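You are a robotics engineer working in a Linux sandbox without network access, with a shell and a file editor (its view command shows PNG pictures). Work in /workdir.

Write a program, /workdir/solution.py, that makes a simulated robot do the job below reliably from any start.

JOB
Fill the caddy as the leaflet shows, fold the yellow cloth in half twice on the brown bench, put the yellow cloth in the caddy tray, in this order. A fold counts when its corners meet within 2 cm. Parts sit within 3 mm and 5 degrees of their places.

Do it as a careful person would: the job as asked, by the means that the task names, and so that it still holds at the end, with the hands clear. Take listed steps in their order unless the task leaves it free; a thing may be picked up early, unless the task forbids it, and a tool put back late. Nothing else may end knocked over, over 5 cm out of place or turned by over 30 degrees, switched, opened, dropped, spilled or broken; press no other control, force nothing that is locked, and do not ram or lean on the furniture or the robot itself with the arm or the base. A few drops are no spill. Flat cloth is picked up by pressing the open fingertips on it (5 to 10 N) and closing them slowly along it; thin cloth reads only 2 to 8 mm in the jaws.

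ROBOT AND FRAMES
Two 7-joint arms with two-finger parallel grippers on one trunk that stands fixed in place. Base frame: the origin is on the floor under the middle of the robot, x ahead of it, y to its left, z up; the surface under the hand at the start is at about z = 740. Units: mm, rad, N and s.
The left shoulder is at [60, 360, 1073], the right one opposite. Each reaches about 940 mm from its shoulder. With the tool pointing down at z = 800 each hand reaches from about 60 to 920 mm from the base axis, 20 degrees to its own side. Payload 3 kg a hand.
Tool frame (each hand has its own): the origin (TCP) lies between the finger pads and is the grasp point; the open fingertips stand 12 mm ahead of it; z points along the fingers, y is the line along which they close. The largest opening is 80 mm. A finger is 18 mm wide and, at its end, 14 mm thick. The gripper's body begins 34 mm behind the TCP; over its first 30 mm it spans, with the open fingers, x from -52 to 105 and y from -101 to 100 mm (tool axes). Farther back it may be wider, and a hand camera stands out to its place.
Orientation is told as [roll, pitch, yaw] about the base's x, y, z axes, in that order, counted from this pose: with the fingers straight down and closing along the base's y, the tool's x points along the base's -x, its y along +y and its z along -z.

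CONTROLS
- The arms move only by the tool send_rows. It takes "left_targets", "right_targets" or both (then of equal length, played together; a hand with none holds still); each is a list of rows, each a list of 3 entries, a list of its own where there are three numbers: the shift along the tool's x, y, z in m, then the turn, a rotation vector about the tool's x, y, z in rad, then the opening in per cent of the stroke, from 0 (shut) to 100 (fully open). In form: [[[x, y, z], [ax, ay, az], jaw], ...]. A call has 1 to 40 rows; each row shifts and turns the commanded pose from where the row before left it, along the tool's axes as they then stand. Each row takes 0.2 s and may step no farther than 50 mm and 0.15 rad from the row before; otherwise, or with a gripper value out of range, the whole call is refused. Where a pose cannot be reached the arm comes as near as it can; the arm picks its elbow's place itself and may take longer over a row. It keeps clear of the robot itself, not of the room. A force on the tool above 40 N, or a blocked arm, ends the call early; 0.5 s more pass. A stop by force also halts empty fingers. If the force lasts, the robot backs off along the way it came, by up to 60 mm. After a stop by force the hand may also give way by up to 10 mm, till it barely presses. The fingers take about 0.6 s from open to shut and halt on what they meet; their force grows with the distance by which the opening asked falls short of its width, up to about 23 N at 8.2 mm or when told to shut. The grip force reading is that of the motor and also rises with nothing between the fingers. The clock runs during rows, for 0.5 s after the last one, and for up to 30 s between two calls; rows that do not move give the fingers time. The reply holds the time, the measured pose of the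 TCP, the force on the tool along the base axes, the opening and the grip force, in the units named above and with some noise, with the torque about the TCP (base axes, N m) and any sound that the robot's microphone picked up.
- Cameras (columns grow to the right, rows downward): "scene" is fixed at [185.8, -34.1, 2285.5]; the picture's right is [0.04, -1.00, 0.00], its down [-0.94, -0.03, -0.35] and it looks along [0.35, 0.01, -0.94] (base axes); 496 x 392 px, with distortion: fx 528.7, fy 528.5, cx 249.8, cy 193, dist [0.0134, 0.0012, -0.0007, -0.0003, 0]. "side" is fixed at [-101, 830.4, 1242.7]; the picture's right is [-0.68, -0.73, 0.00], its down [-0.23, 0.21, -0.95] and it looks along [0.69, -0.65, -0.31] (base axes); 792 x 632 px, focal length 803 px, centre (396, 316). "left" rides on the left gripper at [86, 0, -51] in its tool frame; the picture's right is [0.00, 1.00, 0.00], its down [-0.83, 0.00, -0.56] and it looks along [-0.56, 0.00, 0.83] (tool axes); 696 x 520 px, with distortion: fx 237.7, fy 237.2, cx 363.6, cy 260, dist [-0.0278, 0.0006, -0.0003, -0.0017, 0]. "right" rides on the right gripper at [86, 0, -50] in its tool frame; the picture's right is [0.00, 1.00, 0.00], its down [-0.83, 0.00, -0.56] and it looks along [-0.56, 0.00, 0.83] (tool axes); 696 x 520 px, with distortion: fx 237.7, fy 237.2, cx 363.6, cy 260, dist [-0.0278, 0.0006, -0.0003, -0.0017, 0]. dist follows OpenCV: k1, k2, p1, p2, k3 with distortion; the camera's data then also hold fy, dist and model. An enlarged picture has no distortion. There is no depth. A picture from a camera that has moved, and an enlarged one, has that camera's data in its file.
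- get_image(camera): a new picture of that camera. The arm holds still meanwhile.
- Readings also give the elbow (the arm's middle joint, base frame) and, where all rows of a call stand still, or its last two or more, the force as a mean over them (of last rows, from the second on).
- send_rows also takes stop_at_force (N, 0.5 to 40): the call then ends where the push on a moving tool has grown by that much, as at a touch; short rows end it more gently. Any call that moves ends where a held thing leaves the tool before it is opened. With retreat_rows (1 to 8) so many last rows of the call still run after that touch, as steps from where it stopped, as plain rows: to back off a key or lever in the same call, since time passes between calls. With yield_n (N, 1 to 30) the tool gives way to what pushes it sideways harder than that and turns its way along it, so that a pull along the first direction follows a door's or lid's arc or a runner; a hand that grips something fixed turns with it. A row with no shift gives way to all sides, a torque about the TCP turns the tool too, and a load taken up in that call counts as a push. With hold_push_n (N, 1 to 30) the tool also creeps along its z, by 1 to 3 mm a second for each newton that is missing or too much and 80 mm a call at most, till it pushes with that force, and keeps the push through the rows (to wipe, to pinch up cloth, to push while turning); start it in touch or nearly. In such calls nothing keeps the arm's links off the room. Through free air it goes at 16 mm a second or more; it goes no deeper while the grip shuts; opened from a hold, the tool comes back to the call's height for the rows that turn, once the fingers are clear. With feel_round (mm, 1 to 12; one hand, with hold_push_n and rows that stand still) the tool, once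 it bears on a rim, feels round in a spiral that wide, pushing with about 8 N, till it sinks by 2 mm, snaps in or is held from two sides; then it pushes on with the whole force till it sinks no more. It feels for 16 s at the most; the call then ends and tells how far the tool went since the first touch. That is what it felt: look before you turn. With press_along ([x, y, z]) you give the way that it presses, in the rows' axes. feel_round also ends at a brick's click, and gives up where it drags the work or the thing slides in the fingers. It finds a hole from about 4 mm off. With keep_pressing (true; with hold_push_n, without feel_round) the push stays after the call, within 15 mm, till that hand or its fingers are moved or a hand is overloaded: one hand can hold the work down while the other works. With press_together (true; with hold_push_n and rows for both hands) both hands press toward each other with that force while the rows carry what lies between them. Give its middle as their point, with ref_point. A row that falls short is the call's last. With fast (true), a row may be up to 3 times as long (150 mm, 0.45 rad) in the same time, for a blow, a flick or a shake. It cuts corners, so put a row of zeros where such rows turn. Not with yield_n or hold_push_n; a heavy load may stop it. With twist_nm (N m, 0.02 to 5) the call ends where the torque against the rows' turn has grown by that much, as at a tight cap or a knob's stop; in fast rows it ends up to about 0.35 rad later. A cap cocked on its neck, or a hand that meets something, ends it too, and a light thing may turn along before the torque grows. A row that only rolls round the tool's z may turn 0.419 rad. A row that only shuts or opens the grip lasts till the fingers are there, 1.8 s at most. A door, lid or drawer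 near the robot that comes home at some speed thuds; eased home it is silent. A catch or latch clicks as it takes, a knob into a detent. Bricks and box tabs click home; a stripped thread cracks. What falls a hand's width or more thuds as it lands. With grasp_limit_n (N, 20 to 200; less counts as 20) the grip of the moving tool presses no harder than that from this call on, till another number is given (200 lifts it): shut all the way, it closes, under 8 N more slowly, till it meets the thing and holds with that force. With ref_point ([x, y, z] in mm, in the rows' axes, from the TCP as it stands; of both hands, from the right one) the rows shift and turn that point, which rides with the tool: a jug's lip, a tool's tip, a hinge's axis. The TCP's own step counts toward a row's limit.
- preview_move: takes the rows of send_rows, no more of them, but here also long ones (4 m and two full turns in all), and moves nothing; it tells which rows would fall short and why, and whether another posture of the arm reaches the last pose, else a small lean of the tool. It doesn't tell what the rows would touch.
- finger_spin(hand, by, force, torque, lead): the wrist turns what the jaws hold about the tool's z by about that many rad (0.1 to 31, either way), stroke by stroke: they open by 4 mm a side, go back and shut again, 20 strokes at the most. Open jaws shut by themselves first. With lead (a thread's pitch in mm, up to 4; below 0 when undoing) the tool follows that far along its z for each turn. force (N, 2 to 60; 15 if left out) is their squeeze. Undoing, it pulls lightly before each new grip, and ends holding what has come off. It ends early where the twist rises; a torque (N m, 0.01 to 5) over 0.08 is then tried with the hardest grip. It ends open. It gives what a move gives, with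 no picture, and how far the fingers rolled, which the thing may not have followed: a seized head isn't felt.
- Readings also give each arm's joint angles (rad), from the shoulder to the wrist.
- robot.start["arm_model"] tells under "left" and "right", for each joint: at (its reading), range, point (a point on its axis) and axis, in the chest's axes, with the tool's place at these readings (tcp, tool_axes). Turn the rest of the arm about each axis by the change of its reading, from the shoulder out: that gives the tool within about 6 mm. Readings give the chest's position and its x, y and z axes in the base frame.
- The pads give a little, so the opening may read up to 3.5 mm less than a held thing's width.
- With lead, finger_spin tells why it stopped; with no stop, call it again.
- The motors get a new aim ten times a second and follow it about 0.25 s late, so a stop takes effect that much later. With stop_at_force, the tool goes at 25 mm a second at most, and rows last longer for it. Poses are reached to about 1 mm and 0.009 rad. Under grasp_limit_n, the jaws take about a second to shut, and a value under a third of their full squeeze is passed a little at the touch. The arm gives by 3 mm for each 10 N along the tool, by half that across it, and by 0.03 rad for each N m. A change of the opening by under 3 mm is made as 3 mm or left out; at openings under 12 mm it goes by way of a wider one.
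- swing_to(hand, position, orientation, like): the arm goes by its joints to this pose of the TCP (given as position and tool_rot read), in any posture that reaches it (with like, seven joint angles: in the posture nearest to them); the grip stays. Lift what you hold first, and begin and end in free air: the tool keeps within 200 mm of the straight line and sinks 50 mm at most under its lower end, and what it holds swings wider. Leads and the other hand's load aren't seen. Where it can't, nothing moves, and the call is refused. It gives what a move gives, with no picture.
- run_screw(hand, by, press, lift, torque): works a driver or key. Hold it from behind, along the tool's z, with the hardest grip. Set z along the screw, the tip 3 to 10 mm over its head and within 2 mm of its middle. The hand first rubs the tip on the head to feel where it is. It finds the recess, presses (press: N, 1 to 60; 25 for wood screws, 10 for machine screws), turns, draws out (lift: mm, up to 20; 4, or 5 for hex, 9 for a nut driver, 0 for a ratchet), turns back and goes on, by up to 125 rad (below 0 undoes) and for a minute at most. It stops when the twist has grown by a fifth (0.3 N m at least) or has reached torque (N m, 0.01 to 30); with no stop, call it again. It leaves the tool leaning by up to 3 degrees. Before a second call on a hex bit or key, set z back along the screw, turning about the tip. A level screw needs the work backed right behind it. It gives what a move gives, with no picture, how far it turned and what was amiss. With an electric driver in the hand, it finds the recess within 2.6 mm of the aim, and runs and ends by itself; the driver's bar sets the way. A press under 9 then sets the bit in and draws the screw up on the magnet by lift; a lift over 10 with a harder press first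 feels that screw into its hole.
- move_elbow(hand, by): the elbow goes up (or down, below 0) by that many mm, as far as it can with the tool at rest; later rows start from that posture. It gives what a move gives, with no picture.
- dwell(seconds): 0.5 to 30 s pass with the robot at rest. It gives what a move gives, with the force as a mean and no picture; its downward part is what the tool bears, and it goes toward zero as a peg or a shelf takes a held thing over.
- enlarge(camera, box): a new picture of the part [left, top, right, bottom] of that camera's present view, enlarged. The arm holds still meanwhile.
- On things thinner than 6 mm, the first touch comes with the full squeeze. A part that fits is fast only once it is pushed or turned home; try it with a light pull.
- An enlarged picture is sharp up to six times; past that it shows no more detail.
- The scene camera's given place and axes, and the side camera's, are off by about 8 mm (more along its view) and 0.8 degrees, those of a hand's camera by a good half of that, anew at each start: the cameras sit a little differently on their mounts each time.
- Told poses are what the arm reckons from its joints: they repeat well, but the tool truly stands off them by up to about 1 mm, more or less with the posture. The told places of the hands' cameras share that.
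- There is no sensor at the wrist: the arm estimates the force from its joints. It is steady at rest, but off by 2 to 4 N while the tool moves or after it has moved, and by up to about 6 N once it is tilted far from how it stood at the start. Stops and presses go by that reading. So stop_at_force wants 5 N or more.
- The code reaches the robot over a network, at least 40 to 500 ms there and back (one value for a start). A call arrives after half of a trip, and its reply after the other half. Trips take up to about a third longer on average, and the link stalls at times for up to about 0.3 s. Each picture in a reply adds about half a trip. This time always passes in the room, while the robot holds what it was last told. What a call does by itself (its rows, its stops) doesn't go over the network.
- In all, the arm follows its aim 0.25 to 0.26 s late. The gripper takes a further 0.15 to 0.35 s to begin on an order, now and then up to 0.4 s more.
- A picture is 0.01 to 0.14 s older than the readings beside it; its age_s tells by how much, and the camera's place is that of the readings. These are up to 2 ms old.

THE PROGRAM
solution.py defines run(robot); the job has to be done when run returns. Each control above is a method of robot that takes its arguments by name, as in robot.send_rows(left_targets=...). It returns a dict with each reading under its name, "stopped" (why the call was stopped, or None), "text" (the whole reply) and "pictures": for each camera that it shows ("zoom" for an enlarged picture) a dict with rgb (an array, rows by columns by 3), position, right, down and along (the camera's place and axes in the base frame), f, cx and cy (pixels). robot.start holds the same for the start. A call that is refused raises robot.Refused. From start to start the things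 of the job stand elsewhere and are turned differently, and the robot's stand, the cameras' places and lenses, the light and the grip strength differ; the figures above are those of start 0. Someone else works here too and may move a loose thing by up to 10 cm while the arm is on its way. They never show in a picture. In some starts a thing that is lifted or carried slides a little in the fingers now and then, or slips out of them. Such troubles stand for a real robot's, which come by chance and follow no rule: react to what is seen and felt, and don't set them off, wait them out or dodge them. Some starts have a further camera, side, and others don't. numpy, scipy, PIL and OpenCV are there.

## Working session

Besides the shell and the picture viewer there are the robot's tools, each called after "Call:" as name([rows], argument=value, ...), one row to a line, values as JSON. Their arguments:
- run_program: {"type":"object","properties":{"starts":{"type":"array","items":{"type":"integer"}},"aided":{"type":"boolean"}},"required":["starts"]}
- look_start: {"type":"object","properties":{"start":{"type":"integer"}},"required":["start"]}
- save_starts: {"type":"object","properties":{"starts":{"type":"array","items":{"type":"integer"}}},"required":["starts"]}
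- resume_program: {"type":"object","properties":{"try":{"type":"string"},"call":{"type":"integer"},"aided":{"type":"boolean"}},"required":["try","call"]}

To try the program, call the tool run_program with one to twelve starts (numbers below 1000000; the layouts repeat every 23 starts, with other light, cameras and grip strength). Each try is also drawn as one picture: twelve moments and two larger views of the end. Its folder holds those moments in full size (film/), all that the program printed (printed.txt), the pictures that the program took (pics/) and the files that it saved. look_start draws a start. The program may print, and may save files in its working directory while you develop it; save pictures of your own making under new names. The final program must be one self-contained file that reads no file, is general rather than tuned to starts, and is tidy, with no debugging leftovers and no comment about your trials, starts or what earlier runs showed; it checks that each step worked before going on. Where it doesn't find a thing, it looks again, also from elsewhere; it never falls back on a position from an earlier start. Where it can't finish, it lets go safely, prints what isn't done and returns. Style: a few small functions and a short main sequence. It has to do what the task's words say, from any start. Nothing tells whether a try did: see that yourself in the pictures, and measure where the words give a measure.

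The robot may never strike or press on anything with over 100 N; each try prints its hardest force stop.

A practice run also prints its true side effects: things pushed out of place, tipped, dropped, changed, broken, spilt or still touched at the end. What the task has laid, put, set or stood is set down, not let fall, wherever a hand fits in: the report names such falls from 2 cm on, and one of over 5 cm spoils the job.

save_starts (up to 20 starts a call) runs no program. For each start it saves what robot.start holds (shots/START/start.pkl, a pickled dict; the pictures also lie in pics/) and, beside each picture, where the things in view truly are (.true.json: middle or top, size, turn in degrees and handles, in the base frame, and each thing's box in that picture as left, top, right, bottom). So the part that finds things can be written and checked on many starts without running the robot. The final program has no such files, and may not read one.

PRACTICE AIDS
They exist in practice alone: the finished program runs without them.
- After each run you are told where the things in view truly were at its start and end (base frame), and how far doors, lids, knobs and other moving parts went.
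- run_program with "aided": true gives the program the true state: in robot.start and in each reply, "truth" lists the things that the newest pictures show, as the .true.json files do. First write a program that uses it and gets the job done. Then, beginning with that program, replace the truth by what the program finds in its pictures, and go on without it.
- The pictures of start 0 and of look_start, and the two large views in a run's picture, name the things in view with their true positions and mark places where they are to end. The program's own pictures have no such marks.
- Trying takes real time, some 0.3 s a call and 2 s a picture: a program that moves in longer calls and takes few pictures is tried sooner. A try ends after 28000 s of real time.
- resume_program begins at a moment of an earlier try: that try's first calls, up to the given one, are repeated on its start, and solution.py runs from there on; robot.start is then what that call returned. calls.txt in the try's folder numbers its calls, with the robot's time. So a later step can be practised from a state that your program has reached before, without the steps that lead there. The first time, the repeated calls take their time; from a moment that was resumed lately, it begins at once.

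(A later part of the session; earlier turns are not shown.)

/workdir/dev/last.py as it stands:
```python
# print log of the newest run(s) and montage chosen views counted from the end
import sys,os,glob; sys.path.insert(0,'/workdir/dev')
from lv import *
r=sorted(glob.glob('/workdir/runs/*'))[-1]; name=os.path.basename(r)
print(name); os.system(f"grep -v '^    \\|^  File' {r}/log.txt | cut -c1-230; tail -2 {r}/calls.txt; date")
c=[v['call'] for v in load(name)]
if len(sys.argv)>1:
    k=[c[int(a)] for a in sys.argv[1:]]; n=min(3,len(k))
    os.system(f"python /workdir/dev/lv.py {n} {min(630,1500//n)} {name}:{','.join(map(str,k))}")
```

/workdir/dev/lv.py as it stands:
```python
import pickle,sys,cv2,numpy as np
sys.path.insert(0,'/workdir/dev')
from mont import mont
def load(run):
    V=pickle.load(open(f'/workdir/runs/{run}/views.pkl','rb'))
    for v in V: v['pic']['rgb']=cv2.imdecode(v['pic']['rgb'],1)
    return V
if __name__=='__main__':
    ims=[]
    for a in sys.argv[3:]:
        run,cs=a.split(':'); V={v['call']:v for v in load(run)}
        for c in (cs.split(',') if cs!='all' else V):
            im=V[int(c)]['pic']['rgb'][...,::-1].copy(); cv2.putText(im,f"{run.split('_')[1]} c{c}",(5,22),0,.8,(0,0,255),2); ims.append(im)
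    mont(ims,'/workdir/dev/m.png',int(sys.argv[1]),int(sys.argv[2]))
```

```bash
cd /workdir; python dev/last.py -3 -2 -1 | sed 's/open.*//'
```

```text
[184 c4] SEEN 0.52 True TRUE [[552, 66, 741], [550, 69, 754], [553, 384, 742], [556, 383, 741]] 
[184 c4] hold {'left': (([648., 224.]), -92)} [0.] [18] True
[184 c4] AT 648 224 -0.03 -1.00
[190 c6] still 1.0 1018
[194 c8] STOPPED stopped in row 9 (left hand): the held thing left the tool; the commanded pose is now the measured one
[201 c9] shut [8.7, 79.8] [(2.2)]
[203 c10] pinched [2.8, 79.8] TRUE [[569, 73, 741], [569, 78, 754], [558, 372, 742], [560, 376, 741]] 
[213 c12] hang [2.8, 79.8] [0.] TRUE [[416, 85, 743], [469, 60, 766], [429, 47, 761], [408, 97, 735]] 
[219 c13] laid [2.8, 79.8] TRUE [[509, 100, 741], [532, 47, 741], [528, 35, 741], [499, 96, 743]] 
[227 c19] SEEN 0.3 True TRUE [[509, 99, 741], [532, 47, 741], [528, 35, 741], [499, 96, 743]] 
[227 c19] oblong [156.42 158.14 148.62 158.71] 1.245
[227 c19] FOLDED TRUE [[509, 99, 741], [532, 47, 741], [528, 35, 741], [499, 96, 743]] 
[227 c19] stow -18.139719926296515 [708.58  52.37 742.  ] 0.1
[238 c23] pressed [1.46 0.27 0.95] [-1.8 -2.8 15.3] [-0.08, 0.34, 0.09] TRUE [[509, 99, 741], [533, 47, 741], [529, 35, 741], [500, 96, 743]] 
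[244 c25] shut [79.8, 2.5] [3.67 1.13 2.55] [ 4.2 -0.9 16.1] TRUE [[499, 100, 737], [525, 49, 741], [520, 32, 741], [489, 96, 740]] 
[247 c26] hang [79.8, 2.2] TRUE [[635, 125, 754], [664, 29, 794], [612, 19, 794], [584, 104, 741]] 
[258 c28] hang [79.8, 2.5] TRUE [[782, -44, 741], [756, -8, 806], [736, 5, 806], [830, 3, 741]] 
[266 c30] laid [79.8, 2.5] TRUE [[786, -22, 748], [721, -80, 749], [714, -79, 750], [845, -22, 753]] 
[273 c36] CLOSE TRUE [[785, -24, 747], [719, -81, 749], [712, -81, 749], [845, -23, 753]] 
[273 c36] END TRUE [[785, -24, 747], [719, -81, 749], [712, -81, 749], [845, -23, 753]] 
[273 c36] real 288
128 273.3 s send_rows
129 273.3 s enlarge
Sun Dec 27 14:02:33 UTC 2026
035_start1
```

```bash
cd /workdir; ls; ls dev; wc -l dev/*.py
```

```text
dev
pics
runs
shots
solution.py
start0
b.sh
ba.py
ba2.py
c1.py
c10.py
c11.py
c12.py
c2.py
c3.py
c4.py
c5.py
c6.py
c7.py
c8.py
c9.py
cloth.py
cloth_clip.py
core.py
dbg.py
e1.py
e2.py
e3.py
fill.py
items.py
last.py
lv.py
m.png
m0.py
mk.py
mleft.pkl
mont.py
ov.py
ov0.png
ov1.png
p1.py
p2.py
quick.py
r1.py
shape.py
t1.py
t2.py
t3.py
t4.py
t5.py
t6.py
tops.py
v.py
    30 dev/ba.py
    44 dev/ba2.py
    70 dev/c1.py
     9 dev/c10.py
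    28 dev/c11.py
    22 dev/c12.py
   119 dev/c2.py
    43 dev/c3.py
   105 dev/c4.py
   123 dev/c5.py
    13 dev/c6.py
    14 dev/c7.py
    29 dev/c8.py
    40 dev/c9.py
   469 dev/cloth.py
   422 dev/cloth_clip.py
   310 dev/core.py
    69 dev/dbg.py
    23 dev/e1.py
    24 dev/e2.py
     6 dev/e3.py
   377 dev/fill.py
   247 dev/items.py
     9 dev/last.py
    14 dev/lv.py
     4 dev/m0.py
     8 dev/mk.py
    13 dev/mont.py
    19 dev/ov.py
    22 dev/p1.py
    34 dev/p2.py
    25 dev/quick.py
    10 dev/r1.py
    46 dev/shape.py
    17 dev/t1.py
    13 dev/t2.py
    11 dev/t3.py
    23 dev/t4.py
    14 dev/t5.py
    22 dev/t6.py
    17 dev/tops.py
    27 dev/v.py
  2984 total
```

```bash
cd /workdir; cat dev/core.py
```

```text
from functools import cached_property
from itertools import islice, permutations

import cv2
import numpy as np
from scipy.ndimage import gaussian_filter1d, minimum_filter1d
from scipy.optimize import least_squares
from scipy.spatial.transform import Rotation

HANDS = ("left", "right")
SIDE = {"left": 1, "right": -1}
DOWN = np.diag([-1.0, 1.0, -1.0])
UP = np.array([0.0, 0.0, 1.0])
LEVEL = np.eye(3)
BENCH = 740.0


class Trouble(Exception):
    """A step could not be completed."""


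# ---------------------------------------------------------------- geometry

def vec(*a):
    return np.array(a, float)


def at(xy, z):
    return vec(xy[0], xy[1], z)


def norm(v):
    return np.linalg.norm(v, axis=-1)


def unit(v):
    return v / (norm(v)[..., None] + 1e-12)


def turn(rotvec):
    return Rotation.from_rotvec(rotvec).as_matrix()


def circle(n):
    a = np.arange(n) * 2 * np.pi / n
    return np.column_stack([np.cos(a), np.sin(a), 0 * a])


def grid(xs, ys):
    return np.stack(np.meshgrid(xs, ys, [0.0], indexing="ij"), -1).reshape(-1, 3)


def square(span, step):
    return grid(*[np.arange(-span, span + step / 2, step)] * 2)


def aim(yaw=0.0, tilt=0.0):
    """Tool axes with the fingers leaning forward by tilt, then turned about the vertical by yaw."""
    return turn(yaw * UP) @ turn([0, -tilt, 0]) @ DOWN


def yaw_of(hand, axes):
    """The tool's yaw, counted on the side to which this wrist can turn."""
    middle = -0.9 * SIDE[hand]
    return (np.arctan2(-axes[0, 1], axes[1, 1]) - middle + np.pi) % (2 * np.pi) - np.pi + middle


def shoulder(hand):
    return vec(60, 360 * SIDE[hand], 1073)


def bearing(hand, point):
    d = point[:2] - shoulder(hand)[:2]
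    return np.arctan2(d[1], d[0])


def spare_reach(hand, point, axes):
    """How many mm the arm could still stretch at this pose."""
    d = point - 207 * axes[:, 2] - shoulder(hand)
    along = d @ axes[:, 2]
    return 715 - np.hypot(along, np.sqrt(d @ d - along ** 2) - 88)


def within_reach(hand, position, axes):
    """The pose, drawn toward the shoulder as far as the arm needs."""
    while spare_reach(hand, position, axes) < 25:
        position = position + 10 * unit(shoulder(hand) - position + [0, 0, -200]) * [1, 1, 0.1]
    return position, axes


# Balls (x, y, z, radius) that fill a hand and its wrist, in tool axes.
HAND_BALLS = vec((0, 0, -8, 22), *[(0, y, -66, 42) for y in (-66, -33, 0, 33, 66)], (60, 0, -75, 35), (100, 0, -75, 38),
                 *[(0, 0, z, 58) for z in (-130, -180, -230)])


def room_between(one, another):
    """The distance between two hands, each given as (position, axes)."""
    a, b = (position + HAND_BALLS[:, :3] @ axes.T for position, axes in (one, another))
    return (norm(a[:, None] - b) - HAND_BALLS[:, 3] - HAND_BALLS[:, 3:]).min()


# ---------------------------------------------------------------- cameras

def sample(image, pixels):
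    """Interpolated values of an image at pixels of any shape; zero outside it."""
    flat = pixels.reshape(-1, 2)
    padded = np.zeros((len(flat) // 1000 * 1000 + 1000, 2), np.float32)
    padded[:len(flat)] = flat
    out = cv2.remap(image, padded.reshape(-1, 1000, 2), None, cv2.INTER_LINEAR)
    return out.reshape((-1,) + image.shape[2:])[:len(flat)].reshape(pixels.shape[:-1] + image.shape[2:])


class View:
    """A picture with its camera model; mount is the correction of the camera's told place."""

    def __init__(self, picture, mount=np.zeros(6), hand=None, tool=None):
        self.picture, self.hand, self.tool = picture, hand, tool
        self.rgb = picture["rgb"]
        self.focal = vec(picture["f"], picture.get("fy", picture["f"]))
        self.centre = vec(picture["cx"], picture["cy"])
        self.dist = np.asarray(picture.get("dist", np.zeros(5)), float)
        self.maps = {}
        self.remount(mount)

    def remount(self, mount):
        told = np.column_stack([self.picture[k] for k in ("right", "down", "along")])
        self.axes = told @ turn(mount[3:])
        self.eye = self.picture["position"] + told @ mount[:3]

    def pixels(self, points):
        c = (np.asarray(points, float) - self.eye) @ self.axes
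        x, y = (np.clip(c[..., k] / np.maximum(c[..., 2], 1e-3), -2.2, 2.2) for k in (0, 1))
        k1, k2, p1, p2, k3 = self.dist
        s = x * x + y * y
        g = 1 + s * (k1 + s * (k2 + s * k3))
        u = x * g + 2 * p1 * x * y + p2 * (s + 2 * x * x)
        v = y * g + p1 * (s + 2 * y * y) + 2 * p2 * x * y
        return np.stack([u, v], -1) * self.focal + self.centre

    def rays(self, pixels):
        n = (np.asarray(pixels, float).reshape(-1, 1, 2) - self.centre) / self.focal
        n = cv2.undistortPoints(n, LEVEL, self.dist)[:, 0]
        return np.column_stack([n, np.ones(len(n))]) @ self.axes.T

    def on_level(self, pixels, z):
        d = self.rays(pixels)
        return self.eye + d * ((z - self.eye[2]) / d[:, 2])[:, None]

    def shows(self, pixels):
        return sample(self.open, pixels) > 0.99

    @cached_property
    def open(self):
        """One where the view is not blocked by the hand's own fingers and body."""
        mask = np.ones(self.rgb.shape[:2], np.uint8)
        if self.tool:
            position, axes, gap = self.tool
            finger = [(x, gap / 2 + y, z) for x in (-12, 12) for y, z in ((-2, 15), (17, 15), (-2, -12), (8, -34), (42, -34))]
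            body = [(x, y, z) for x, z in ((-40, -32), (22, -32), (22, -60)) for y in (-110, 110)]
            for part in (vec(*finger), vec(*finger) * [1, -1, 1], vec(*body)):
                cv2.fillConvexPoly(mask, cv2.convexHull(self.pixels(position + part @ axes.T).astype(np.int32)), 0)
        return mask.astype(np.float32)

    @cached_property
    def soft(self):
        return cv2.GaussianBlur(self.rgb.astype(np.float32), (0, 0), 0.7)

    @cached_property
    def tint(self):
        """Colours relative to the bench's: log ratios red/green and blue/green, and log brightness."""
        px = self.pixels(grid(np.arange(540, 1000, 8), np.arange(-320, 320, 8) + np.clip(self.eye[1], -200, 200)) + BENCH * UP)
        rgb = sample(self.soft, px[self.shows(px)]) + 1
        warm = (rgb[:, 0] > 1.1 * rgb[:, 2]) & (rgb[:, 0] < 2 * rgb[:, 2])
        bench = np.median(rgb[warm], 0) if warm.sum() > 20 else vec(170, 140, 120)
        f = np.log((self.soft + 12) / (bench + 12))
        return np.stack([f[..., 0] - f[..., 1], f[..., 2] - f[..., 1], f.mean(-1)], -1).astype(np.float32)

    def edges(self, points, across, reach, brighter=False):
        """Finds the strongest edge within reach (mm) across each point.

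        Returns which were found, and for these the normal of the plane through the eye and the edge, in camera axes."""
        pixel = norm(points - self.eye)[:, None] / self.focal[0]
        t = np.linspace(-1, 1, 61) * (reach + 3 * pixel)
        px = self.pixels(points[:, None] + t[..., None] * across[:, None])
        slope = np.gradient(np.sqrt(sample(self.soft, px)), axis=1) / ((t[:, 1:2] - t[:, :1]) / pixel)[..., None]
        strength = np.maximum(slope.sum(2), 0) / 1.7 if brighter else norm(slope)
        best = np.argmax(strength * (np.abs(t) <= reach + pixel), 1)[:, None]
        peak, where = np.take_along_axis(strength, best, 1), np.take_along_axis(t, best, 1)
        weight = np.maximum(strength - 0.6 * peak, 0) * (np.abs(t - where) < 2 * pixel) + 1e-9
        ray = unit(points + across * ((t * weight).sum(1) / weight.sum(1))[:, None] - self.eye)
        found = (peak[:, 0] > 0.2) & self.shows(px[:, 10]) & self.shows(px[:, -11])
        return found, unit(across - ray * (across * ray).sum(1)[:, None])[found] @ self.axes

    def miss(self, points, planes):
        """How far (mm) the points lie off the planes that edges gave."""
        return (((points - self.eye) @ self.axes) * planes).sum(1)


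# ---------------------------------------------------------------- the robot

class Bot:
    """Absolute moves and calibrated views on top of the robot's controls."""

    def __init__(self, robot):
        self.robot = robot
        self.state = dict(robot.start)
        self.jaw = {h: min(80.0, self.gap(h)) for h in HANDS}
        self.mount = {h: np.zeros(6) for h in HANDS}
        self.first = {}
        for h in HANDS:
            picture = self.state["pictures"].get(h) or self.call("get_image", camera=h)["pictures"][h]
            self.first[h] = View(picture), self.pos(h), self.rot(h)

    def call(self, name, **args):
        reply = getattr(self.robot, name)(**args)
        self.state.update(reply)
        return reply

    def pos(self, hand):
        return vec(*self.state[hand + "_position"])

    def rot(self, hand):
        return Rotation.from_euler("xyz", self.state[hand + "_tool_rot"]).as_matrix() @ DOWN

    def gap(self, hand):
        return self.state[hand + "_finger_gap"]

    def force(self, hand):
        return vec(*self.state[hand + "_ft_force"])

    def look(self, hand, points=None):
        """A picture of the hand's camera: whole, or enlarged to the given points."""
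        if points is None:
            picture = self.call("get_image", camera=hand)["pictures"][hand]
        else:
            picture = self.call("enlarge", camera=hand, box=self.box_round(hand, points))["pictures"]["zoom"]
        return View(picture, self.mount[hand], hand, (self.pos(hand), self.rot(hand), self.gap(hand)))

    def box_round(self, hand, points):
        """The part of the hand camera's present view that holds the points, worked out from its first picture."""
        view, position, axes = self.first[hand]
        view.remount(self.mount[hand])
        size = vec(*view.rgb.shape[1::-1])
        px = np.clip(view.pixels(position + (points - self.pos(hand)) @ self.rot(hand) @ axes.T), 0, size)
        half = size / 2 * np.clip((np.ptp(px, axis=0) / size).max() * 1.1, 1 / 5, 0.9)
        middle = np.clip((px.min(0) + px.max(0)) / 2, half, size - half)
        return [int(round(v)) for v in np.r_[middle - half, middle + half]]

    def rows(self, paths, step, spin):
        """Rows for {hand: [(position, axes, opening in mm), ...]}; None keeps a value."""
        now = {h: (self.pos(h), self.rot(h), self.jaw[h]) for h in paths}
        rows = {h: [] for h in paths}
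        for k in range(max(map(len, paths.values()))):
            legs, n = {}, 1
            for h, path in paths.items():
                goal = path[min(k, len(path) - 1)]
                (p0, r0, _), now[h] = now[h], tuple(a if b is None else b for a, b in zip(now[h], goal))
                p, r, _ = now[h]
                yaw = yaw_of(h, r) - yaw_of(h, r0)
                lean = Rotation.from_matrix(r0.T @ turn(-yaw * UP) @ r).as_rotvec()
                legs[h] = p - p0, r0, yaw, lean
                n = max(n, int(np.ceil(max(norm(p - p0) / step, (abs(yaw) + norm(lean)) / spin))))
            for h, (shift, r0, yaw, lean) in legs.items():
                axes = [turn(yaw * t * UP) @ r0 @ turn(lean * t) for t in np.arange(n + 1) / n]
                rows[h] += [[(a.T @ shift / n / 1000).tolist(), Rotation.from_matrix(a.T @ b).as_rotvec().tolist(),
                             float(now[h][2]) / 0.8] for a, b in zip(axes, axes[1:])]
        return rows

    def keeps_apart(self, rows):
        """Whether the rows leave room between the hands."""
        poses = {h: (self.pos(h), self.rot(h)) for h in HANDS}
        least = min(room_between(*poses.values()) - 2, 10)
        for step in zip(*rows.values()):
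            for h, (shift, spin, _) in zip(rows, step):
                poses[h] = poses[h][0] + poses[h][1] @ shift * 1000, poses[h][1] @ turn(spin)
            if room_between(*poses.values()) < least:
                return False
        return True

    def reaches(self, paths):
        """Whether the hands could follow these paths."""
        rows = self.rows(paths, 120, 0.4)
        return self.keeps_apart(rows) and "every row is in reach" in self.robot.preview_move(
            **{h + "_targets": r[:40] for h, r in rows.items()})["text"]

    def play(self, rows, **options):
        if not self.keeps_apart(rows):
            raise Trouble("the hands would meet")
        for i in range(0, max(map(len, rows.values())), 40):
            part = {h: r[i:i + 40] for h, r in rows.items()}
            reply = self.call("send_rows", **{h + "_targets": r for h, r in part.items()}, **options)
            self.jaw.update({h: r[-1][2] * 0.8 for h, r in part.items()})
            if reply["stopped"]:
                return reply["stopped"]

    def both(self, paths, step=45.0, spin=0.145, **options):
        """Moves the hands together; returns why the move was stopped, if it was."""
        return self.play(self.rows(paths, step, spin), **options)

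    def move(self, hand, *path, **options):
        return self.both({hand: path}, **options)

    def grip(self, hand, opening, **options):
        return self.play({hand: [[[0, 0, 0], [0, 0, 0], opening / 0.8]]}, **options)

    def settle(self, hand, position, axes, within=0.4):
        """Corrects the remaining error of a pose."""
        for _ in range(3):
            if norm(self.pos(hand) - position) > within or norm((self.rot(hand) - axes).ravel()) > 0.012:
                self.move(hand, (position, axes, None), step=20)
```

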